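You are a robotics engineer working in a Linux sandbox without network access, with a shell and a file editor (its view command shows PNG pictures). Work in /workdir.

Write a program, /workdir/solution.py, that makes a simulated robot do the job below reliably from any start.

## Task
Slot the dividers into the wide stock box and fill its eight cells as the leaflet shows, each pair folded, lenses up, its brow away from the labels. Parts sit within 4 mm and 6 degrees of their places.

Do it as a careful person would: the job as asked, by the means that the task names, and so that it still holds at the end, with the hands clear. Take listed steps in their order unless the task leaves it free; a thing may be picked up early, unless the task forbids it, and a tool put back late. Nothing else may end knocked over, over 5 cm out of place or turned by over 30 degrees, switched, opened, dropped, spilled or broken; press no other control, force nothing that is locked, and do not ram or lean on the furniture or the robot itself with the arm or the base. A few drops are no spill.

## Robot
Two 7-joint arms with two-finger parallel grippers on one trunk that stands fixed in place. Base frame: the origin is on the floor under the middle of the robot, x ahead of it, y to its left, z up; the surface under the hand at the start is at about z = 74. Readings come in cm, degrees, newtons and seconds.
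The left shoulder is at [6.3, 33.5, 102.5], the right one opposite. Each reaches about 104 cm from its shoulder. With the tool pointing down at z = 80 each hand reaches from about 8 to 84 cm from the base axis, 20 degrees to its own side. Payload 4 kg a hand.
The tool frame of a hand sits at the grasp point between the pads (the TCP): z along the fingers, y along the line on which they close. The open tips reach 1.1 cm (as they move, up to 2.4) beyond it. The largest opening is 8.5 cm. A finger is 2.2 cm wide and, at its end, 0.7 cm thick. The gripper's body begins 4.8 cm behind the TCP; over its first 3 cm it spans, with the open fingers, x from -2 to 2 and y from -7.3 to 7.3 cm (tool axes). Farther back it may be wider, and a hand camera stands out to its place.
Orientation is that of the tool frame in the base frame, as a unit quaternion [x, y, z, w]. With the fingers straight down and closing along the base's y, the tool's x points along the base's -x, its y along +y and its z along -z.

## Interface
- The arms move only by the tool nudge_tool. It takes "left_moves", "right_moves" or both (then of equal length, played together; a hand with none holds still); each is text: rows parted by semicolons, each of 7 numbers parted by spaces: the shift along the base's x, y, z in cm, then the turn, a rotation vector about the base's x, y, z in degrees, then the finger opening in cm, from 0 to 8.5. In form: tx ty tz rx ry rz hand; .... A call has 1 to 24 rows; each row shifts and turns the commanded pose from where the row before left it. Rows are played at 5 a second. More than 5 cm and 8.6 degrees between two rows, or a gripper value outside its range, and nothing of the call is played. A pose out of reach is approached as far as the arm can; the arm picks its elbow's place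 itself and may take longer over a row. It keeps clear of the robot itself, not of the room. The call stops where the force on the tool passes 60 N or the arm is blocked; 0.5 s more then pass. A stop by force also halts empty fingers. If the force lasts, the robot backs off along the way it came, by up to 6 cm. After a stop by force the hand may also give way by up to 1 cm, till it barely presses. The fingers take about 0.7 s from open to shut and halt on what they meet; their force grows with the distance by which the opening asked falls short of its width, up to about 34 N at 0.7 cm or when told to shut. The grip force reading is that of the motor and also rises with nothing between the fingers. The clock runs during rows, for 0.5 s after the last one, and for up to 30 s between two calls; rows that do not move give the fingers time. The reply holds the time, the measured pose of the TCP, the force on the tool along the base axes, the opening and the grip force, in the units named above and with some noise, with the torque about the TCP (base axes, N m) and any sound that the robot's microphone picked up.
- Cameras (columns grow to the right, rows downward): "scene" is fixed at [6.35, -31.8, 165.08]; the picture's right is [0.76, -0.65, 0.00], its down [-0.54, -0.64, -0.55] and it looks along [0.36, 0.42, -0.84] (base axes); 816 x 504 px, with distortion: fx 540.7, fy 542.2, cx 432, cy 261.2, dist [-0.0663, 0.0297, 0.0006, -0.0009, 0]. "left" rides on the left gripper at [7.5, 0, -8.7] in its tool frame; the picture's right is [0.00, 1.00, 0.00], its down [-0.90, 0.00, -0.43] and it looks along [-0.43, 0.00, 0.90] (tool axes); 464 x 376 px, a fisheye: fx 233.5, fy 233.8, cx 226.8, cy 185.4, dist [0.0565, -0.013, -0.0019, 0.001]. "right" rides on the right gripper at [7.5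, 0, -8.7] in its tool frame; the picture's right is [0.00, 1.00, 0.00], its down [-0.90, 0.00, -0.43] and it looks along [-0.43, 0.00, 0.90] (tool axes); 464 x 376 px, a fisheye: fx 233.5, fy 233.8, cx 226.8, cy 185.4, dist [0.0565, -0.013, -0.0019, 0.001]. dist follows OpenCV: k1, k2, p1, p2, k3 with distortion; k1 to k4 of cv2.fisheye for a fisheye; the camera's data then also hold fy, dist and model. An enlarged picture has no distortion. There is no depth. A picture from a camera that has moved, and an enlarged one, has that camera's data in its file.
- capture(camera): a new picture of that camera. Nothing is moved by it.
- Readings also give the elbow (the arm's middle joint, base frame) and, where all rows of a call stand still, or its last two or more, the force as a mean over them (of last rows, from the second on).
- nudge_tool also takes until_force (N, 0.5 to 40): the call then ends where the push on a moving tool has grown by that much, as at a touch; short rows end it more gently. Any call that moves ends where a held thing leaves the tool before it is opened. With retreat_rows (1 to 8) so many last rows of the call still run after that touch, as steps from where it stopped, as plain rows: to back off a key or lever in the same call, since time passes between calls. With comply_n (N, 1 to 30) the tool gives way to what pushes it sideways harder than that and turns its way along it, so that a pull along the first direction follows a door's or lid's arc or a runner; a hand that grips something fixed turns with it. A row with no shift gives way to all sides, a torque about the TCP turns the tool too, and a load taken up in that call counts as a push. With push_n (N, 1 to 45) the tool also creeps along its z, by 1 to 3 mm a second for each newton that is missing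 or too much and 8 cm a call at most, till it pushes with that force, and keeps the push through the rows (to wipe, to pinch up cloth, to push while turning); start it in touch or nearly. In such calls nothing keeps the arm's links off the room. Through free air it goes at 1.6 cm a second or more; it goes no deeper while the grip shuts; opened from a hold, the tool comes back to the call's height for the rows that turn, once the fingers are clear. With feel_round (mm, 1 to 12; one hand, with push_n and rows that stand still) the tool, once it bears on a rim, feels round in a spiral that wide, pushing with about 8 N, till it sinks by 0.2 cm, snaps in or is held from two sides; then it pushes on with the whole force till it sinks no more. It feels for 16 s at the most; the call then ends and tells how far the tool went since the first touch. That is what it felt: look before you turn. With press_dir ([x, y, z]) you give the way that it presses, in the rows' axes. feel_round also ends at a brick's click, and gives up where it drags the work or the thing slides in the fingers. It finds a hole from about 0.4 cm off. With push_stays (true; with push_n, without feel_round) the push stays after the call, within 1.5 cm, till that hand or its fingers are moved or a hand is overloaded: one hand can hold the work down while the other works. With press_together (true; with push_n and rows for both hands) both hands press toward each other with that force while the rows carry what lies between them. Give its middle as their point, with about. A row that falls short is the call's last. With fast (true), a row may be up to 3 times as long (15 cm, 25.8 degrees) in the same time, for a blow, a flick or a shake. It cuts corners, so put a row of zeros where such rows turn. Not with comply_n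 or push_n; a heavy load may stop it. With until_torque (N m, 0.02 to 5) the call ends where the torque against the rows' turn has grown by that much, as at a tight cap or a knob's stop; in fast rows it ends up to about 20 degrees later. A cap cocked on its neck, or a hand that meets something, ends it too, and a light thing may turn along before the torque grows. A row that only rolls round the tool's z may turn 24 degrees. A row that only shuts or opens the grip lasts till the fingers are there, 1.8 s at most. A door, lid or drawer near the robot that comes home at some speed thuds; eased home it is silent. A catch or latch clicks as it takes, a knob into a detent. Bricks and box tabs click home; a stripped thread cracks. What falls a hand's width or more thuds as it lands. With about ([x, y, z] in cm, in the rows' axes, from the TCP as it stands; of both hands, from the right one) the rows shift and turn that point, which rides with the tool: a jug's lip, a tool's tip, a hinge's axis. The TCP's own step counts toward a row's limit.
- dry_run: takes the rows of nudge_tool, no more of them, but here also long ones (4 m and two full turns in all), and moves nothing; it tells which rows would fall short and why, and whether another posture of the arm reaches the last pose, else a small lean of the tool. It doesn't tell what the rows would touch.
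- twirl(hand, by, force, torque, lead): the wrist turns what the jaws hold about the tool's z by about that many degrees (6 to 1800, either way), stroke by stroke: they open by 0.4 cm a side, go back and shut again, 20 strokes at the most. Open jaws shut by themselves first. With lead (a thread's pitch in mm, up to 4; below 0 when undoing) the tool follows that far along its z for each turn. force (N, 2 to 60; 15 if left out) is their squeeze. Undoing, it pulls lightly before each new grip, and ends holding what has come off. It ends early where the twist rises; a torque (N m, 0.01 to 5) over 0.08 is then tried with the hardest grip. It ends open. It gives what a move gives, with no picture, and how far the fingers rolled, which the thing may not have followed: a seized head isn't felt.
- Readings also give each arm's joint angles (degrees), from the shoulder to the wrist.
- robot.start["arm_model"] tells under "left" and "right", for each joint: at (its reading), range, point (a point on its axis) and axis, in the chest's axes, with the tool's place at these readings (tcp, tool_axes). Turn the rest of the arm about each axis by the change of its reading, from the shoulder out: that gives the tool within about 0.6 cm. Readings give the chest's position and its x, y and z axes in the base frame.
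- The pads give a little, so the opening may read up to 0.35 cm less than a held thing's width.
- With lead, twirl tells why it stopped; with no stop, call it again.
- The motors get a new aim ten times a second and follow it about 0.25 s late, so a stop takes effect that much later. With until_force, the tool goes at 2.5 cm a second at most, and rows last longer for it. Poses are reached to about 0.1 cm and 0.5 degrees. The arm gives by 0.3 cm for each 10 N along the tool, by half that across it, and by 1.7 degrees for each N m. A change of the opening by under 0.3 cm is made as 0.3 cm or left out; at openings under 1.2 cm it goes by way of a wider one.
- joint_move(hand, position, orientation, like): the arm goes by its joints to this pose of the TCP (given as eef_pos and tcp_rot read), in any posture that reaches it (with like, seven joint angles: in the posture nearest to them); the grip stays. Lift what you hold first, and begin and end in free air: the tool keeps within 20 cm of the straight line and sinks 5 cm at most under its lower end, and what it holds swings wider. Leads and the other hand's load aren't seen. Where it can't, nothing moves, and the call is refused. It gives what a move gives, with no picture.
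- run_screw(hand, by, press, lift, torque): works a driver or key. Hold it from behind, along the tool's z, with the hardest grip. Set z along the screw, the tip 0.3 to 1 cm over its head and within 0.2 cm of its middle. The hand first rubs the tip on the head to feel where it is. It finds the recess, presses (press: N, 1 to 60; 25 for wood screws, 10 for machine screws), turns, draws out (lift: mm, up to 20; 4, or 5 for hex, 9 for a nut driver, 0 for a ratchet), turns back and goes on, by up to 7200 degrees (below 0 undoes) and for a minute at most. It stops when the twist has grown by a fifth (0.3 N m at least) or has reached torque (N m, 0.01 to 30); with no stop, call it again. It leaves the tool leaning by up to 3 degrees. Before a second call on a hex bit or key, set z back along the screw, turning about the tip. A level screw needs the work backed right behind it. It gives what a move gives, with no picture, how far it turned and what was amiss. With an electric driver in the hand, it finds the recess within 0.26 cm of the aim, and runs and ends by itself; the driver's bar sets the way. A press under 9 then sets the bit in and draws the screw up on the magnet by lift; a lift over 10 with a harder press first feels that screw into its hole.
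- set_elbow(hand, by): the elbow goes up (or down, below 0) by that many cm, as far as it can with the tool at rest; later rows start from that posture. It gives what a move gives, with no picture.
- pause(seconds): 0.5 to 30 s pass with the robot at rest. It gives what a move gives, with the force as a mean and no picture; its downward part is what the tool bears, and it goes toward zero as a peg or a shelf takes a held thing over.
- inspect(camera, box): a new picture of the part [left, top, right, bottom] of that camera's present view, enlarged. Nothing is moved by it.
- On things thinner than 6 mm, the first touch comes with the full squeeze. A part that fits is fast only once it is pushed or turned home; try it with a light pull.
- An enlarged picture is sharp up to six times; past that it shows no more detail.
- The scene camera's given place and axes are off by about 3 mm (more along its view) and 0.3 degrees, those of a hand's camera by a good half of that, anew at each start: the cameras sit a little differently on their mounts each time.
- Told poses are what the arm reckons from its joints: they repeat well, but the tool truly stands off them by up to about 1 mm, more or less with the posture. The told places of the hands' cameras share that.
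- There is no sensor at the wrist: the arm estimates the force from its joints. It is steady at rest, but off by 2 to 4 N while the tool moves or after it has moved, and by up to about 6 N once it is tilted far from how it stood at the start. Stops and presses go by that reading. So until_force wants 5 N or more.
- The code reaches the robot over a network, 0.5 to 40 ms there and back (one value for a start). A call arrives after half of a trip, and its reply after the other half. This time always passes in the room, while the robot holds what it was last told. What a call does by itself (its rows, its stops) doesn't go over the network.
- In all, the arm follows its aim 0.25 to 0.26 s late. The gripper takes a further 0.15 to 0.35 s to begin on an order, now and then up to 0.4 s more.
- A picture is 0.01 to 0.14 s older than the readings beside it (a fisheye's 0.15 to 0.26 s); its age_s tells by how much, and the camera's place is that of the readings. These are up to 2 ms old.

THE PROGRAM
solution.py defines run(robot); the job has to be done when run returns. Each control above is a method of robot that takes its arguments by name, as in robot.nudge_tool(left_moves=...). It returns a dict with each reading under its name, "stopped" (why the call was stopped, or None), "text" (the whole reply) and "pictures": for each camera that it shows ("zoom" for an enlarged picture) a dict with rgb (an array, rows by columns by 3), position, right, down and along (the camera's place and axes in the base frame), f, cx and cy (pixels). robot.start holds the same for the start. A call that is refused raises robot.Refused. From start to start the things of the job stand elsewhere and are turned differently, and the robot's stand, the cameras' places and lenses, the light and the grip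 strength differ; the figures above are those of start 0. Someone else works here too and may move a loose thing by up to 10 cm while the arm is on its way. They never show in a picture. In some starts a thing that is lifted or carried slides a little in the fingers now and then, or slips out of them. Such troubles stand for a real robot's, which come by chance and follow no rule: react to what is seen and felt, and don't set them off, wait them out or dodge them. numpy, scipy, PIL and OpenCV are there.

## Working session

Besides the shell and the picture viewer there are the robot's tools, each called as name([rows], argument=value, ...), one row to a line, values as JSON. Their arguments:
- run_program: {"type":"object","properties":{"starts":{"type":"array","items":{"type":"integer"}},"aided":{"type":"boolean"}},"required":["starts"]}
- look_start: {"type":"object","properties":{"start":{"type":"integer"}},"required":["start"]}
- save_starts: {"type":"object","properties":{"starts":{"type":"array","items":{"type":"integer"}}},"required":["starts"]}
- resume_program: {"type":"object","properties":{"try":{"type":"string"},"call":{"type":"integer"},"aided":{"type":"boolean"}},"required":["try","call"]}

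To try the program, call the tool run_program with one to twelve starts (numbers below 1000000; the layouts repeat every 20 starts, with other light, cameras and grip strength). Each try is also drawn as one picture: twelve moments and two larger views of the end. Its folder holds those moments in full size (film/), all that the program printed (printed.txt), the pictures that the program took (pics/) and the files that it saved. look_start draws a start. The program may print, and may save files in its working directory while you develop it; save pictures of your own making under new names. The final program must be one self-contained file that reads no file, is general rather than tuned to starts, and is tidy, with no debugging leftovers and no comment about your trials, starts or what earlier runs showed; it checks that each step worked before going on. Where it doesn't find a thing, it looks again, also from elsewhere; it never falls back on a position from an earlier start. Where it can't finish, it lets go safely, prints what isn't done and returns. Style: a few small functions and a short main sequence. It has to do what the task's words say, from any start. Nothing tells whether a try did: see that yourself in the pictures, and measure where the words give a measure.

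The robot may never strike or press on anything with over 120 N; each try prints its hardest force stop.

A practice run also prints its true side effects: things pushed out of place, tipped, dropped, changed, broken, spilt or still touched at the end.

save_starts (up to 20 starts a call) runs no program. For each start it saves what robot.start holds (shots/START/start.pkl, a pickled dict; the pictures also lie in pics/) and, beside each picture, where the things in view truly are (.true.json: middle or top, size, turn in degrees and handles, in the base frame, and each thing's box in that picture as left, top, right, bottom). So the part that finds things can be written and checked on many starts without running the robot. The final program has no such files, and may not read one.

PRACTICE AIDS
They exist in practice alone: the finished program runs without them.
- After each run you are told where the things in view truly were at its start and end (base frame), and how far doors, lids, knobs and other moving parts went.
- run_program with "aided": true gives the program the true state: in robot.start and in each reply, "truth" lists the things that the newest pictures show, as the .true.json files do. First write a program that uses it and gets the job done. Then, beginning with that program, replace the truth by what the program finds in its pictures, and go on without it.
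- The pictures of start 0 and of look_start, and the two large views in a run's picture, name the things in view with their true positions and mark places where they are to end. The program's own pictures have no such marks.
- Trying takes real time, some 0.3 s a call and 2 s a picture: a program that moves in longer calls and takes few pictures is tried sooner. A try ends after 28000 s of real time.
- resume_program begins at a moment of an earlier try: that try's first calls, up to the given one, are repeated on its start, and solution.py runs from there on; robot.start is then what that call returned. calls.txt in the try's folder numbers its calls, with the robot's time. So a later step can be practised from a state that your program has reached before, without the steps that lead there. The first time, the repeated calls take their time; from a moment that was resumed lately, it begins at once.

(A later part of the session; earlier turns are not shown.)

run_program(starts=[200,201,202,203,204,205,206,207,208,209])

```text
start 200: the program ran to its end; ended at 567 s after 417 calls; force stops 0; side effects: none; picture: runs/041_start200/film.png
truly, at the start (base frame, cm): brown divider middle [48.0, -24.7, 77.0], turned 0.0 degrees; white divider middle [60.1, 13.7, 77.0], turned -90.0 degrees; brown divider middle [48.0, -28.2, 77.0], turned 0.0 degrees; white divider middle [63.2, 13.7, 77.0], turned -90.0 degrees; brown divider middle [48.0, -31.7, 77.0], turned 0.0 degrees; white divider middle [66.3, 13.7, 77.0], turned -90.0 degrees; red sunglasses middle [62.3, -13.1, 76.2], turned -94.0 degrees; yellow sunglasses middle [37.4, 40.5, 76.2], turned -94.0 degrees; green sunglasses middle [45.7, -13.1, 76.2], turned -96.0 degrees; blue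 sunglasses middle [54.0, 40.5, 76.2], turned -96.0 degrees; red reading glasses middle [62.4, 40.5, 76.2], turned -85.0 degrees; yellow reading glasses middle [54.1, -13.1, 76.2], turned -88.0 degrees; green reading glasses middle [45.8, 40.5, 76.2], turned -88.0 degrees; blue reading glasses middle [37.5, -13.1, 76.2], turned -85.0 degrees; right temple arm middle [46.2, 41.1, 75.7], turned to 87.6 degrees (shut 88.0, open 0.0); left temple arm middle [46.3, 40.1, 75.1], turned to 85.0 degrees (shut 85.0, open 0.0)
truly, at the end (base frame, cm): brown divider middle [44.8, 28.6, 77.4], turned 0.0 degrees; white divider middle [38.8, 13.7, 77.4], turned -90.0 degrees; brown divider middle [44.7, 13.7, 77.4], turned 0.0 degrees; white divider middle [44.7, 13.7, 77.4], turned -90.0 degrees; brown divider middle [44.6, -1.1, 77.4], turned 0.0 degrees; white divider middle [50.6, 13.7, 77.4], turned -90.0 degrees; red sunglasses middle [35.9, 21.2, 76.6], turned -90.0 degrees; yellow sunglasses middle [41.7, 21.0, 76.6], turned -90.0 degrees; green sunglasses middle [47.7, 21.0, 76.6], turned -90.0 degrees; blue sunglasses middle [53.5, 21.1, 76.6], turned -89.0 degrees; red reading glasses middle [35.8, 6.2, 76.6], turned -89.0 degrees; yellow reading glasses middle [41.7, 6.3, 76.6], turned -90.0 degrees; green reading glasses middle [47.6, 6.2, 76.6], turned -90.0 degrees; blue reading glasses middle [53.6, 6.3, 76.6], turned -89.0 degrees; right temple arm middle [36.7, 21.7, 76.1], turned to 87.6 degrees (shut 88.0, open 0.0); right temple arm middle [42.5, 21.5, 76.1], turned to 87.6 degrees (shut 88.0, open 0.0)
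truly, parts that move: right temple arm turns from 88 (shut) to 0 (open) degrees: 87.6 at the start, 87.5 to 87.7 on the way, 87.6 at the end; left temple arm turns from 85 (shut) to 0 (open) degrees: 85 at the start, 84.9 to 85 on the way, 85 at the end; right temple arm turns from 88 (shut) to 0 (open) degrees: 87.6 at the start, 87.6 to 87.6 on the way, 87.6 at the end; right temple arm turns from 88 (shut) to 0 (open) degrees: 87.6 at the start, 87.6 to 87.6 on the way, 87.6 at the end; right temple arm turns from 88 (shut) to 0 (open) degrees: 87.6 at the start, 87.6 to 87.6 on the way, 87.6 at the end; right temple arm turns from 88 (shut) to 0 (open) degrees: 87.6 at the start, 87.6 to 87.6 on the way, 87.6 at the end; right temple arm turns from 88 (shut) to 0 (open) degrees: 87.6 at the start, 87.6 to 87.6 on the way, 87.6 at the end; left temple arm turns from 85 (shut) to 0 (open) degrees: 85 at the start, 85 to 85 on the way, 85 at the end
Done: all dividers and pairs are in place.

start 201: the program ran to its end; ended at 541 s after 398 calls; force stops 0; side effects: none; picture: runs/041_start201/film.png
truly, at the start (base frame, cm): brown divider middle [53.0, -39.7, 77.0], turned 0.0 degrees; white divider middle [65.1, -1.3, 77.0], turned -90.0 degrees; brown divider middle [53.0, -43.2, 77.0], turned 0.0 degrees; white divider middle [68.2, -1.3, 77.0], turned -90.0 degrees; brown divider middle [53.0, -46.7, 77.0], turned 0.0 degrees; white divider middle [71.3, -1.3, 77.0], turned -90.0 degrees; red sunglasses middle [67.3, -28.1, 76.2], turned -94.0 degrees; yellow sunglasses middle [42.4, 25.5, 76.2], turned -94.0 degrees; green sunglasses middle [50.7, -28.1, 76.2], turned -96.0 degrees; blue sunglasses middle [59.0, 25.5,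 76.2], turned -96.0 degrees; red reading glasses middle [73.7, 29.6, 75.4], turned 81.0 degrees; yellow reading glasses middle [59.1, -28.1, 76.2], turned -88.0 degrees; green reading glasses middle [50.8, 25.5, 76.2], turned -88.0 degrees; blue reading glasses middle [42.5, -28.1, 76.2], turned -85.0 degrees; right temple arm middle [42.9, -27.5, 75.7], turned to 87.6 degrees (shut 88.0, open 0.0); right temple arm middle [59.6, -27.5, 75.7], turned to 87.6 degrees (shut 88.0, open 0.0)
truly, at the end (base frame, cm): brown divider middle [49.7, 14.6, 77.4], turned 0.0 degrees; white divider middle [43.8, -0.2, 77.4], turned -90.0 degrees; brown divider middle [49.7, -0.3, 77.4], turned 0.0 degrees; white divider middle [49.7, -0.2, 77.4], turned -90.0 degrees; brown divider middle [49.7, -15.2, 77.4], turned 0.0 degrees; white divider middle [55.6, -0.2, 77.4], turned -90.0 degrees; red sunglasses middle [40.8, 7.2, 76.6], turned -90.0 degrees; yellow sunglasses middle [46.8, 7.1, 76.6], turned -90.0 degrees; green sunglasses middle [52.6, 7.0, 76.6], turned -89.0 degrees; blue sunglasses middle [58.5, 7.0, 76.6], turned -90.0 degrees; red reading glasses middle [40.9, -7.8, 76.6], turned -91.0 degrees; yellow reading glasses middle [46.6, -7.7, 76.6], turned -90.0 degrees; green reading glasses middle [52.7, -7.7, 76.6], turned -90.0 degrees; blue reading glasses middle [58.6, -7.7, 76.6], turned -89.0 degrees; right temple arm middle [41.6, 7.7, 76.1], turned to 87.6 degrees (shut 88.0, open 0.0); left temple arm middle [41.4, -8.3, 75.5], turned to 85.0 degrees (shut 85.0, open 0.0)
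truly, parts that move: right temple arm turns from 88 (shut) to 0 (open) degrees: 87.6 at the start, 87.6 to 87.6 on the way, 87.6 at the end; right temple arm turns from 88 (shut) to 0 (open) degrees: 87.6 at the start, 87.6 to 87.6 on the way, 87.6 at the end; right temple arm turns from 88 (shut) to 0 (open) degrees: 87.6 at the start, 87.5 to 87.7 on the way, 87.6 at the end; left temple arm turns from 85 (shut) to 0 (open) degrees: 85 at the start, 84.9 to 85 on the way, 85 at the end; right temple arm turns from 88 (shut) to 0 (open) degrees: 87.6 at the start, 87.6 to 87.6 on the way, 87.6 at the end; right temple arm turns from 88 (shut) to 0 (open) degrees: 87.6 at the start, 87.6 to 87.6 on the way, 87.6 at the end; right temple arm turns from 88 (shut) to 0 (open) degrees: 87.6 at the start, 87.6 to 87.6 on the way, 87.6 at the end; left temple arm turns from 85 (shut) to 0 (open) degrees: 85 at the start, 85 to 85 on the way, 85 at the end
Done: all dividers and pairs are in place.

start 202: the program ran to its end; ended at 558 s after 412 calls; force stops 0; side effects: none; picture: runs/041_start202/film.png
truly, at the start (base frame, cm): brown divider middle [38.0, -34.7, 77.0], turned 0.0 degrees; white divider middle [50.1, 3.7, 77.0], turned -90.0 degrees; brown divider middle [38.0, -38.2, 77.0], turned 0.0 degrees; white divider middle [53.2, 3.7, 77.0], turned -90.0 degrees; brown divider middle [38.0, -41.7, 77.0], turned 0.0 degrees; white divider middle [56.3, 3.7, 77.0], turned -90.0 degrees; red sunglasses middle [52.3, -23.1, 76.2], turned -94.0 degrees; yellow sunglasses middle [27.4, 30.5, 76.2], turned -94.0 degrees; green sunglasses middle [35.7, -23.1, 76.2], turned -96.0 degrees; blue sunglasses middle [44.0, 30.5, 76.2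], turned -96.0 degrees; red reading glasses middle [52.4, 30.5, 76.2], turned -85.0 degrees; yellow reading glasses middle [44.1, -23.1, 76.2], turned -88.0 degrees; green reading glasses middle [35.8, 30.5, 76.2], turned -88.0 degrees; blue reading glasses middle [27.5, -23.1, 76.2], turned -85.0 degrees; left temple arm middle [53.1, -23.6, 75.1], turned to 85.0 degrees (shut 85.0, open 0.0); right temple arm middle [44.6, -22.5, 75.7], turned to 87.6 degrees (shut 88.0, open 0.0)
truly, at the end (base frame, cm): brown divider middle [34.8, 17.8, 77.4], turned 0.0 degrees; white divider middle [28.8, 3.0, 77.4], turned -90.0 degrees; brown divider middle [34.7, 2.9, 77.4], turned 0.0 degrees; white divider middle [34.7, 3.0, 77.4], turned -90.0 degrees; brown divider middle [34.6, -11.9, 77.4], turned 0.0 degrees; white divider middle [40.6, 2.9, 77.4], turned -90.0 degrees; red sunglasses middle [25.8, 10.5, 76.6], turned -90.0 degrees; yellow sunglasses middle [31.8, 10.4, 76.6], turned -89.0 degrees; green sunglasses middle [37.6, 10.3, 76.6], turned -90.0 degrees; blue sunglasses middle [43.7, 10.2, 76.6], turned -90.0 degrees; red reading glasses middle [25.8, -4.5, 76.6], turned -90.0 degrees; yellow reading glasses middle [31.8, -4.5, 76.6], turned -91.0 degrees; green reading glasses middle [37.5, -4.5, 76.6], turned -90.0 degrees; blue reading glasses middle [43.5, -4.7, 76.6], turned -91.0 degrees; right temple arm middle [38.4, 10.8, 76.1], turned to 87.6 degrees (shut 88.0, open 0.0); right temple arm middle [44.5, 10.8, 76.1], turned to 87.6 degrees (shut 88.0, open 0.0)
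truly, parts that move: left temple arm turns from 85 (shut) to 0 (open) degrees: 85 at the start, 84.9 to 85 on the way, 85 at the end; right temple arm turns from 88 (shut) to 0 (open) degrees: 87.6 at the start, 87.5 to 87.7 on the way, 87.7 at the end; right temple arm turns from 88 (shut) to 0 (open) degrees: 87.6 at the start, 87.6 to 87.6 on the way, 87.6 at the end; right temple arm turns from 88 (shut) to 0 (open) degrees: 87.6 at the start, 87.6 to 87.6 on the way, 87.6 at the end; right temple arm turns from 88 (shut) to 0 (open) degrees: 87.6 at the start, 87.6 to 87.6 on the way, 87.6 at the end; right temple arm turns from 88 (shut) to 0 (open) degrees: 87.6 at the start, 87.6 to 87.6 on the way, 87.6 at the end; right temple arm turns from 88 (shut) to 0 (open) degrees: 87.6 at the start, 87.6 to 87.6 on the way, 87.6 at the end; left temple arm turns from 85 (shut) to 0 (open) degrees: 85 at the start, 85 to 85 on the way, 85 at the end
Done: all dividers and pairs are in place.

start 203: the program ran to its end; ended at 554 s after 415 calls; force stops 0; side effects: none; picture: runs/041_start203/film.png
truly, at the start (base frame, cm): brown divider middle [38.0, -39.7, 77.0], turned 0.0 degrees; white divider middle [50.1, -1.3, 77.0], turned -90.0 degrees; brown divider middle [38.0, -43.2, 77.0], turned 0.0 degrees; white divider middle [53.2, -1.3, 77.0], turned -90.0 degrees; brown divider middle [38.0, -46.7, 77.0], turned 0.0 degrees; white divider middle [56.3, -1.3, 77.0], turned -90.0 degrees; red sunglasses middle [52.3, -28.1, 76.2], turned -94.0 degrees; yellow sunglasses middle [27.4, 25.5, 76.2], turned -94.0 degrees; green sunglasses middle [35.7, -28.1, 76.2], turned -96.0 degrees; blue sunglasses middle [44.0, 25.5,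 76.2], turned -96.0 degrees; red reading glasses middle [52.4, 25.5, 76.2], turned -85.0 degrees; yellow reading glasses middle [44.1, -28.1, 76.2], turned -88.0 degrees; green reading glasses middle [35.8, 25.5, 76.2], turned -88.0 degrees; blue reading glasses middle [27.5, -28.1, 76.2], turned -85.0 degrees; right temple arm middle [44.6, -27.5, 75.7], turned to 87.6 degrees (shut 88.0, open 0.0); left temple arm middle [44.6, -28.5, 75.1], turned to 85.0 degrees (shut 85.0, open 0.0)
truly, at the end (base frame, cm): brown divider middle [35.3, 13.6, 77.4], turned -1.0 degrees; white divider middle [29.3, -1.2, 77.4], turned -91.0 degrees; brown divider middle [35.2, -1.2, 77.4], turned -1.0 degrees; white divider middle [35.2, -1.2, 77.4], turned -91.0 degrees; brown divider middle [35.1, -16.1, 77.4], turned -1.0 degrees; white divider middle [41.0, -1.3, 77.4], turned -91.0 degrees; red sunglasses middle [26.3, 6.3, 76.6], turned -90.0 degrees; yellow sunglasses middle [32.1, 6.1, 76.6], turned -91.0 degrees; green sunglasses middle [38.1, 6.1, 76.6], turned -91.0 degrees; blue sunglasses middle [44.1, 6.0, 76.6], turned -91.0 degrees; red reading glasses middle [26.2, -8.7, 76.6], turned -91.0 degrees; yellow reading glasses middle [32.0, -8.6, 76.6], turned -90.0 degrees; green reading glasses middle [38.0, -8.8, 76.6], turned -90.0 degrees; blue reading glasses middle [44.0, -8.9, 76.6], turned -91.0 degrees; right temple arm middle [38.9, 6.6, 76.1], turned to 87.6 degrees (shut 88.0, open 0.0); left temple arm middle [38.5, -9.2, 75.5], turned to 85.0 degrees (shut 85.0, open 0.0)
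truly, parts that move: right temple arm turns from 88 (shut) to 0 (open) degrees: 87.6 at the start, 87.5 to 87.7 on the way, 87.6 at the end; left temple arm turns from 85 (shut) to 0 (open) degrees: 85 at the start, 84.9 to 85 on the way, 85 at the end; right temple arm turns from 88 (shut) to 0 (open) degrees: 87.6 at the start, 87.6 to 87.6 on the way, 87.6 at the end; right temple arm turns from 88 (shut) to 0 (open) degrees: 87.6 at the start, 87.6 to 87.6 on the way, 87.6 at the end; right temple arm turns from 88 (shut) to 0 (open) degrees: 87.6 at the start, 87.6 to 87.6 on the way, 87.6 at the end; right temple arm turns from 88 (shut) to 0 (open) degrees: 87.6 at the start, 87.6 to 87.6 on the way, 87.6 at the end; right temple arm turns from 88 (shut) to 0 (open) degrees: 87.6 at the start, 87.6 to 87.6 on the way, 87.6 at the end; left temple arm turns from 85 (shut) to 0 (open) degrees: 85 at the start, 85 to 85 on the way, 85 at the end
yellow sunglasses: it has moved
Done: all dividers and pairs are in place.

start 204: the program ran to its end; ended at 575 s after 428 calls; force stops 0; side effects: none; picture: runs/041_start204/film.png
truly, at the start (base frame, cm): brown divider middle [54.9, -39.4, 77.0], turned 12.0 degrees; white divider middle [58.8, 0.7, 77.0], turned -78.0 degrees; brown divider middle [55.7, -42.8, 77.0], turned 12.0 degrees; white divider middle [61.8, 1.3, 77.0], turned -78.0 degrees; brown divider middle [56.4, -46.2, 77.0], turned 12.0 degrees; white divider middle [64.8, 2.0, 77.0], turned -78.0 degrees; red sunglasses middle [66.5, -25.1, 76.2], turned -82.0 degrees; yellow sunglasses middle [31.0, 22.2, 76.2], turned -82.0 degrees; green sunglasses middle [50.3, -28.5, 76.2], turned -84.0 degrees; blue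 sunglasses middle [47.2, 25.6, 76.2], turned -84.0 degrees; red reading glasses middle [69.5, 32.3, 75.3], turned -138.0 degrees; yellow reading glasses middle [58.4, -26.8, 76.2], turned -76.0 degrees; green reading glasses middle [39.2, 23.9, 76.2], turned -76.0 degrees; blue reading glasses middle [42.2, -30.2, 76.2], turned -73.0 degrees; right temple arm middle [42.5, -29.6, 75.7], turned to 87.6 degrees (shut 88.0, open 0.0); left temple arm middle [42.8, -30.5, 75.1], turned to 85.0 degrees (shut 85.0, open 0.0)
truly, at the end (base frame, cm): brown divider middle [40.9, 13.7, 77.4], turned 11.0 degrees; white divider middle [38.0, -2.1, 77.4], turned -79.0 degrees; brown divider middle [43.9, -1.0, 77.4], turned 11.0 degrees; white divider middle [43.9, -0.9, 77.4], turned -79.0 degrees; brown divider middle [46.8, -15.5, 77.4], turned 11.0 degrees; white divider middle [49.7, 0.2, 77.4], turned -79.0 degrees; red sunglasses middle [33.7, 4.6, 76.6], turned -79.0 degrees; yellow sunglasses middle [39.5, 5.5, 76.6], turned -78.0 degrees; green sunglasses middle [45.3, 6.7, 76.6], turned -78.0 degrees; blue sunglasses middle [51.1, 8.0, 76.6], turned -78.0 degrees; red reading glasses middle [36.9, -10.0, 76.6], turned -78.0 degrees; yellow reading glasses middle [42.5, -8.8, 76.6], turned -78.0 degrees; green reading glasses middle [48.2, -7.7, 76.6], turned -78.0 degrees; blue reading glasses middle [53.9, -6.3, 76.6], turned -79.0 degrees; right temple arm middle [46.0, 7.4, 76.1], turned to 87.6 degrees (shut 88.0, open 0.0); right temple arm middle [51.8, 8.7, 76.1], turned to 87.6 degrees (shut 88.0, open 0.0)
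truly, parts that move: right temple arm turns from 88 (shut) to 0 (open) degrees: 87.6 at the start, 87.5 to 87.7 on the way, 87.6 at the end; left temple arm turns from 85 (shut) to 0 (open) degrees: 85 at the start, 84.8 to 85 on the way, 85 at the end; right temple arm turns from 88 (shut) to 0 (open) degrees: 87.6 at the start, 87.6 to 87.6 on the way, 87.6 at the end; right temple arm turns from 88 (shut) to 0 (open) degrees: 87.6 at the start, 87.6 to 87.6 on the way, 87.6 at the end; left temple arm turns from 85 (shut) to 0 (open) degrees: 85 at the start, 85 to 85 on the way, 85 at the end; left temple arm turns from 85 (shut) to 0 (open) degrees: 85 at the start, 85 to 85 on the way, 85 at the end; left temple arm turns from 85 (shut) to 0 (open) degrees: 85 at the start, 85 to 85 on the way, 85 at the end; left temple arm turns from 85 (shut) to 0 (open) degrees: 85 at the start, 85 to 85 on the way, 85 at the end
Done: all dividers and pairs are in place.

start 205: the program ran to its end; ended at 528 s after 400 calls; force stops 0; side effects: none; picture: runs/041_start205/film.png
truly, at the start (base frame, cm): brown divider middle [53.0, -44.7, 77.0], turned 0.0 degrees; white divider middle [65.1, -6.3, 77.0], turned -90.0 degrees; brown divider middle [53.0, -48.2, 77.0], turned 0.0 degrees; white divider middle [68.2, -6.3, 77.0], turned -90.0 degrees; brown divider middle [53.0, -51.7, 77.0], turned 0.0 degrees; white divider middle [71.3, -6.3, 77.0], turned -90.0 degrees; red sunglasses middle [67.3, -33.1, 76.2], turned -94.0 degrees; yellow sunglasses middle [42.4, 20.5, 76.2], turned -94.0 degrees; green sunglasses middle [50.7, -33.1, 76.2], turned -96.0 degrees; blue sunglasses middle [59.0, 20.5, 76.2], turned -96.0 degrees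; red reading glasses middle [67.4, 20.5, 76.2], turned -85.0 degrees; yellow reading glasses middle [59.1, -33.1, 76.2], turned -88.0 degrees; green reading glasses middle [50.8, 20.5, 76.2], turned -88.0 degrees; blue reading glasses middle [42.5, -33.1, 76.2], turned -85.0 degrees; right temple arm middle [51.3, 21.1, 75.7], turned to 87.6 degrees (shut 88.0, open 0.0); left temple arm middle [51.3, 20.1, 75.1], turned to 85.0 degrees (shut 85.0, open 0.0)
truly, at the end (base frame, cm): brown divider middle [50.1, 9.8, 77.4], turned 0.0 degrees; white divider middle [44.2, -5.1, 77.4], turned -90.0 degrees; brown divider middle [50.1, -5.1, 77.4], turned 0.0 degrees; white divider middle [50.1, -5.1, 77.4], turned -90.0 degrees; brown divider middle [50.0, -20.0, 77.4], turned 0.0 degrees; white divider middle [56.0, -5.1, 77.4], turned -90.0 degrees; red sunglasses middle [41.3, 2.3, 76.6], turned -90.0 degrees; yellow sunglasses middle [47.1, 2.2, 76.6], turned -90.0 degrees; green sunglasses middle [53.0, 2.2, 76.6], turned -91.0 degrees; blue sunglasses middle [59.0, 2.1, 76.6], turned -90.0 degrees; red reading glasses middle [41.2, -12.7, 76.6], turned -90.0 degrees; yellow reading glasses middle [47.2, -12.5, 76.6], turned -90.0 degrees; green reading glasses middle [52.9, -12.6, 76.6], turned -90.0 degrees; blue reading glasses middle [58.9, -12.6, 76.6], turned -89.0 degrees; left temple arm middle [41.7, -13.1, 75.5], turned to 85.0 degrees (shut 85.0, open 0.0); right temple arm middle [42.1, 2.9, 76.1], turned to 87.6 degrees (shut 88.0, open 0.0)
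truly, parts that move: right temple arm turns from 88 (shut) to 0 (open) degrees: 87.6 at the start, 87.5 to 87.7 on the way, 87.6 at the end; left temple arm turns from 85 (shut) to 0 (open) degrees: 85 at the start, 84.9 to 85 on the way, 85 at the end; right temple arm turns from 88 (shut) to 0 (open) degrees: 87.6 at the start, 87.6 to 87.6 on the way, 87.6 at the end; right temple arm turns from 88 (shut) to 0 (open) degrees: 87.6 at the start, 87.6 to 87.6 on the way, 87.6 at the end; right temple arm turns from 88 (shut) to 0 (open) degrees: 87.6 at the start, 87.6 to 87.6 on the way, 87.6 at the end; right temple arm turns from 88 (shut) to 0 (open) degrees: 87.6 at the start, 87.6 to 87.6 on the way, 87.6 at the end; left temple arm turns from 85 (shut) to 0 (open) degrees: 85 at the start, 85 to 85 on the way, 85 at the end; left temple arm turns from 85 (shut) to 0 (open) degrees: 85 at the start, 85 to 85 on the way, 85 at the end
yellow sunglasses: it has moved
Done: all dividers and pairs are in place.

start 206: the program ran to its end; ended at 526 s after 397 calls; force stops 0; side effects: none; picture: runs/041_start206/film.png
truly, at the start (base frame, cm): brown divider middle [48.0, -34.7, 77.0], turned 0.0 degrees; white divider middle [60.1, 3.7, 77.0], turned -90.0 degrees; brown divider middle [48.0, -38.2, 77.0], turned 0.0 degrees; white divider middle [63.2, 3.7, 77.0], turned -90.0 degrees; brown divider middle [48.0, -41.7, 77.0], turned 0.0 degrees; white divider middle [66.3, 3.7, 77.0], turned -90.0 degrees; red sunglasses middle [62.3, -23.1, 76.2], turned -94.0 degrees; yellow sunglasses middle [37.4, 30.5, 76.2], turned -94.0 degrees; green sunglasses middle [45.7, -23.1, 76.2], turned -96.0 degrees; blue sunglasses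 middle [54.0, 30.5, 76.2], turned -96.0 degrees; red reading glasses middle [62.4, 30.5, 76.2], turned -85.0 degrees; yellow reading glasses middle [54.1, -23.1, 76.2], turned -88.0 degrees; green reading glasses middle [45.8, 30.5, 76.2], turned -88.0 degrees; blue reading glasses middle [37.5, -23.1, 76.2], turned -85.0 degrees; right temple arm middle [54.6, -22.5, 75.7], turned to 87.6 degrees (shut 88.0, open 0.0); right temple arm middle [46.6, -22.6, 75.7], turned to 87.6 degrees (shut 88.0, open 0.0)
truly, at the end (base frame, cm): brown divider middle [44.9, 18.7, 77.4], turned 0.0 degrees; white divider middle [39.1, 3.8, 77.4], turned -90.0 degrees; brown divider middle [45.0, 3.8, 77.4], turned 0.0 degrees; white divider middle [45.0, 3.8, 77.4], turned -90.0 degrees; brown divider middle [45.1, -11.0, 77.4], turned 0.0 degrees; white divider middle [50.9, 3.9, 77.4], turned -90.0 degrees; red sunglasses middle [36.1, 11.1, 76.6], turned -90.0 degrees; yellow sunglasses middle [42.0, 11.2, 76.6], turned -90.0 degrees; green sunglasses middle [47.9, 11.3, 76.6], turned -90.0 degrees; blue sunglasses middle [53.9, 11.2, 76.6], turned -90.0 degrees; red reading glasses middle [36.1, -3.6, 76.6], turned -90.0 degrees; yellow reading glasses middle [42.1, -3.6, 76.6], turned -90.0 degrees; green reading glasses middle [48.0, -3.6, 76.6], turned -89.0 degrees; blue reading glasses middle [53.9, -3.6, 76.6], turned -89.0 degrees; right temple arm middle [42.8, 11.7, 76.1], turned to 87.6 degrees (shut 88.0, open 0.0); right temple arm middle [36.9, 11.7, 76.1], turned to 87.6 degrees (shut 88.0, open 0.0)
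truly, parts that move: right temple arm turns from 88 (shut) to 0 (open) degrees: 87.6 at the start, 87.6 to 87.6 on the way, 87.6 at the end; right temple arm turns from 88 (shut) to 0 (open) degrees: 87.6 at the start, 87.6 to 87.6 on the way, 87.6 at the end; right temple arm turns from 88 (shut) to 0 (open) degrees: 87.6 at the start, 87.5 to 87.7 on the way, 87.6 at the end; left temple arm turns from 85 (shut) to 0 (open) degrees: 85 at the start, 84.9 to 85 on the way, 85 at the end; right temple arm turns from 88 (shut) to 0 (open) degrees: 87.6 at the start, 87.6 to 87.6 on the way, 87.6 at the end; right temple arm turns from 88 (shut) to 0 (open) degrees: 87.6 at the start, 87.6 to 87.6 on the way, 87.6 at the end; right temple arm turns from 88 (shut) to 0 (open) degrees: 87.6 at the start, 87.6 to 87.6 on the way, 87.6 at the end; right temple arm turns from 88 (shut) to 0 (open) degrees: 87.6 at the start, 87.6 to 87.6 on the way, 87.6 at the end
Done: all dividers and pairs are in place.

start 207: the program ran to its end; ended at 539 s after 391 calls; force stops 0; side effects: none; picture: runs/041_start207/film.png
truly, at the start (base frame, cm): brown divider middle [48.0, -29.7, 77.0], turned 0.0 degrees; white divider middle [60.1, 8.7, 77.0], turned -90.0 degrees; brown divider middle [48.0, -33.2, 77.0], turned 0.0 degrees; white divider middle [63.2, 8.7, 77.0], turned -90.0 degrees; brown divider middle [48.0, -36.7, 77.0], turned 0.0 degrees; white divider middle [66.3, 8.7, 77.0], turned -90.0 degrees; red sunglasses middle [62.3, -18.1, 76.2], turned -94.0 degrees; yellow sunglasses middle [37.4, 35.5, 76.2], turned -94.0 degrees; green sunglasses middle [45.7, -18.1, 76.2], turned -96.0 degrees; blue sunglasses middle [54.0,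 35.5, 76.2], turned -96.0 degrees; red reading glasses middle [62.4, 35.5, 76.2], turned -85.0 degrees; yellow reading glasses middle [54.1, -18.1, 76.2], turned -88.0 degrees; green reading glasses middle [45.8, 35.5, 76.2], turned -88.0 degrees; blue reading glasses middle [37.5, -18.1, 76.2], turned -85.0 degrees; right temple arm middle [37.9, -17.5, 75.7], turned to 87.6 degrees (shut 88.0, open 0.0); right temple arm middle [46.3, 36.1, 75.7], turned to 87.6 degrees (shut 88.0, open 0.0)
truly, at the end (base frame, cm): brown divider middle [44.6, 23.1, 77.4], turned 0.0 degrees; white divider middle [38.7, 8.2, 77.4], turned -90.0 degrees; brown divider middle [44.7, 8.2, 77.4], turned 0.0 degrees; white divider middle [44.6, 8.3, 77.4], turned -90.0 degrees; brown divider middle [44.7, -6.6, 77.4], turned 0.0 degrees; white divider middle [50.6, 8.3, 77.4], turned -90.0 degrees; red sunglasses middle [35.8, 15.6, 76.6], turned -89.0 degrees; yellow sunglasses middle [41.7, 15.6, 76.6], turned -90.0 degrees; green sunglasses middle [47.5, 15.6, 76.6], turned -89.0 degrees; blue sunglasses middle [53.5, 15.5, 76.6], turned -90.0 degrees; red reading glasses middle [35.9, 0.7, 76.6], turned -90.0 degrees; yellow reading glasses middle [41.8, 0.7, 76.6], turned -90.0 degrees; green reading glasses middle [47.6, 0.8, 76.6], turned -90.0 degrees; blue reading glasses middle [53.5, 0.9, 76.6], turned -90.0 degrees; right temple arm middle [42.5, 16.1, 76.1], turned to 87.6 degrees (shut 88.0, open 0.0); right temple arm middle [36.6, 16.2, 76.1], turned to 87.6 degrees (shut 88.0, open 0.0)
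truly, parts that move: right temple arm turns from 88 (shut) to 0 (open) degrees: 87.6 at the start, 87.6 to 87.6 on the way, 87.6 at the end; right temple arm turns from 88 (shut) to 0 (open) degrees: 87.6 at the start, 87.6 to 87.6 on the way, 87.6 at the end; right temple arm turns from 88 (shut) to 0 (open) degrees: 87.6 at the start, 87.5 to 87.7 on the way, 87.6 at the end; left temple arm turns from 85 (shut) to 0 (open) degrees: 85 at the start, 84.9 to 85 on the way, 85 at the end; right temple arm turns from 88 (shut) to 0 (open) degrees: 87.6 at the start, 87.6 to 87.6 on the way, 87.6 at the end; right temple arm turns from 88 (shut) to 0 (open) degrees: 87.6 at the start, 87.6 to 87.6 on the way, 87.6 at the end; right temple arm turns from 88 (shut) to 0 (open) degrees: 87.6 at the start, 87.6 to 87.6 on the way, 87.6 at the end; left temple arm turns from 85 (shut) to 0 (open) degrees: 85 at the start, 85 to 85 on the way, 85 at the end
Done: all dividers and pairs are in place.

start 208: the program ran to its end; ended at 533 s after 397 calls; force stops 0; side effects: none; picture: runs/041_start208/film.png
truly, at the start (base frame, cm): brown divider middle [48.0, -29.7, 77.0], turned 0.0 degrees; white divider middle [60.1, 8.7, 77.0], turned -90.0 degrees; brown divider middle [48.0, -33.2, 77.0], turned 0.0 degrees; white divider middle [63.2, 8.7, 77.0], turned -90.0 degrees; brown divider middle [48.0, -36.7, 77.0], turned 0.0 degrees; white divider middle [66.3, 8.7, 77.0], turned -90.0 degrees; red sunglasses middle [62.3, -18.1, 76.2], turned -94.0 degrees; yellow sunglasses middle [37.4, 35.5, 76.2], turned -94.0 degrees; green sunglasses middle [45.7, -18.1, 76.2], turned -96.0 degrees; blue sunglasses middle [54.0, 35.5, 76.2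], turned -96.0 degrees; red reading glasses middle [62.4, 35.5, 76.2], turned -85.0 degrees; yellow reading glasses middle [54.1, -18.1, 76.2], turned -88.0 degrees; green reading glasses middle [45.8, 35.5, 76.2], turned -88.0 degrees; blue reading glasses middle [37.5, -18.1, 76.2], turned -85.0 degrees; right temple arm middle [54.6, -17.5, 75.7], turned to 87.6 degrees (shut 88.0, open 0.0); left temple arm middle [54.6, -18.5, 75.1], turned to 85.0 degrees (shut 85.0, open 0.0)
truly, at the end (base frame, cm): brown divider middle [44.6, 23.6, 77.4], turned 1.0 degrees; white divider middle [39.0, 8.6, 77.4], turned -89.0 degrees; brown divider middle [44.8, 8.7, 77.4], turned 1.0 degrees; white divider middle [44.9, 8.7, 77.4], turned -89.0 degrees; brown divider middle [45.1, -6.2, 77.4], turned 1.0 degrees; white divider middle [50.8, 8.9, 77.4], turned -89.0 degrees; red sunglasses middle [35.9, 16.0, 76.6], turned -89.0 degrees; yellow sunglasses middle [42.0, 16.0, 76.6], turned -86.0 degrees; green sunglasses middle [47.6, 16.2, 76.6], turned -89.0 degrees; blue sunglasses middle [53.6, 16.2, 76.6], turned -89.0 degrees; red reading glasses middle [36.2, 1.0, 76.6], turned -89.0 degrees; yellow reading glasses middle [42.0, 1.2, 76.6], turned -89.0 degrees; green reading glasses middle [48.0, 1.3, 76.6], turned -88.0 degrees; blue reading glasses middle [54.0, 1.5, 76.6], turned -89.0 degrees; right temple arm middle [42.8, 16.6, 76.1], turned to 87.6 degrees (shut 88.0, open 0.0); right temple arm middle [36.7, 16.5, 76.1], turned to 87.6 degrees (shut 88.0, open 0.0)
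truly, parts that move: right temple arm turns from 88 (shut) to 0 (open) degrees: 87.6 at the start, 87.5 to 87.7 on the way, 87.6 at the end; left temple arm turns from 85 (shut) to 0 (open) degrees: 85 at the start, 84.8 to 85 on the way, 85 at the end; right temple arm turns from 88 (shut) to 0 (open) degrees: 87.6 at the start, 87.6 to 87.6 on the way, 87.6 at the end; right temple arm turns from 88 (shut) to 0 (open) degrees: 87.6 at the start, 87.6 to 87.6 on the way, 87.6 at the end; right temple arm turns from 88 (shut) to 0 (open) degrees: 87.6 at the start, 87.6 to 87.6 on the way, 87.6 at the end; right temple arm turns from 88 (shut) to 0 (open) degrees: 87.6 at the start, 87.6 to 87.6 on the way, 87.6 at the end; left temple arm turns from 85 (shut) to 0 (open) degrees: 85 at the start, 85 to 85 on the way, 85 at the end; left temple arm turns from 85 (shut) to 0 (open) degrees: 85 at the start, 85 to 85 on the way, 85 at the end
Done: all dividers and pairs are in place.

start 209: the program ran to its end; ended at 521 s after 391 calls; force stops 0; side effects: none; picture: runs/041_start209/film.png
truly, at the start (base frame, cm): brown divider middle [53.0, -39.7, 77.0], turned 0.0 degrees; white divider middle [65.1, -1.3, 77.0], turned -90.0 degrees; brown divider middle [53.0, -43.2, 77.0], turned 0.0 degrees; white divider middle [68.2, -1.3, 77.0], turned -90.0 degrees; brown divider middle [53.0, -46.7, 77.0], turned 0.0 degrees; white divider middle [71.3, -1.3, 77.0], turned -90.0 degrees; red sunglasses middle [67.3, -28.1, 76.2], turned -94.0 degrees; yellow sunglasses middle [42.4, 25.5, 76.2], turned -94.0 degrees; green sunglasses middle [50.7, -28.1, 76.2], turned -96.0 degrees; blue sunglasses middle [59.0, 25.5, 76.2], turned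 -96.0 degrees; red reading glasses middle [67.4, 25.5, 76.2], turned -85.0 degrees; yellow reading glasses middle [59.1, -28.1, 76.2], turned -88.0 degrees; green reading glasses middle [50.8, 25.5, 76.2], turned -88.0 degrees; blue reading glasses middle [42.5, -28.1, 76.2], turned -85.0 degrees; wide stock box middle [50.5, -1.3, 76.6], turned -90.0 degrees; right temple arm middle [51.3, 26.1, 75.7], turned to 87.6 degrees (shut 88.0, open 0.0)
truly, at the end (base frame, cm): brown divider middle [50.2, 14.6, 77.4], turned 0.0 degrees; white divider middle [44.1, -0.3, 77.4], turned -90.0 degrees; brown divider middle [50.0, -0.3, 77.4], turned 0.0 degrees; white divider middle [50.0, -0.3, 77.4], turned -90.0 degrees; brown divider middle [49.9, -15.2, 77.4], turned 0.0 degrees; white divider middle [56.0, -0.3, 77.4], turned -90.0 degrees; red sunglasses middle [41.2, 7.3, 76.6], turned -90.0 degrees; yellow sunglasses middle [47.2, 7.1, 76.6], turned -90.0 degrees; green sunglasses middle [53.0, 7.0, 76.6], turned -91.0 degrees; blue sunglasses middle [59.0, 6.9, 76.6], turned -91.0 degrees; red reading glasses middle [41.2, -7.9, 76.6], turned -90.0 degrees; yellow reading glasses middle [47.2, -7.7, 76.6], turned -91.0 degrees; green reading glasses middle [53.0, -8.0, 76.6], turned -91.0 degrees; blue reading glasses middle [58.9, -7.7, 76.6], turned -89.0 degrees; right temple arm middle [42.0, 7.8, 76.1], turned to 87.6 degrees (shut 88.0, open 0.0); left temple arm middle [41.8, -8.3, 75.5], turned to 85.0 degrees (shut 85.0, open 0.0)
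truly, parts that move: right temple arm turns from 88 (shut) to 0 (open) degrees: 87.6 at the start, 87.5 to 87.7 on the way, 87.6 at the end; left temple arm turns from 85 (shut) to 0 (open) degrees: 85 at the start, 84.9 to 85 on the way, 85 at the end; right temple arm turns from 88 (shut) to 0 (open) degrees: 87.6 at the start, 87.6 to 87.6 on the way, 87.6 at the end; right temple arm turns from 88 (shut) to 0 (open) degrees: 87.6 at the start, 87.6 to 87.6 on the way, 87.6 at the end; right temple arm turns from 88 (shut) to 0 (open) degrees: 87.6 at the start, 87.6 to 87.6 on the way, 87.6 at the end; right temple arm turns from 88 (shut) to 0 (open) degrees: 87.6 at the start, 87.6 to 87.6 on the way, 87.6 at the end; right temple arm turns from 88 (shut) to 0 (open) degrees: 87.6 at the start, 87.6 to 87.6 on the way, 87.6 at the end; left temple arm turns from 85 (shut) to 0 (open) degrees: 85 at the start, 85 to 85 on the way, 85 at the end
Done: all dividers and pairs are in place.
```

```bash
cd /workdir; ls; ls runs | tail -15; ls runs/041_start200; md5sum solution.py; wc -l solution.py
```

```text
dev
pics
runs
shots
solution.py
src
start0
040_start191
040_start192
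040_start193
040_start195
040_start199
041_start200
041_start201
041_start202
041_start203
041_start204
041_start205
041_start206
041_start207
041_start208
041_start209
calls.txt
film
film.png
pics
printed.txt
solution.py
8b433349d18864b264fa298866a1ccf2  solution.py
1238 solution.py
```

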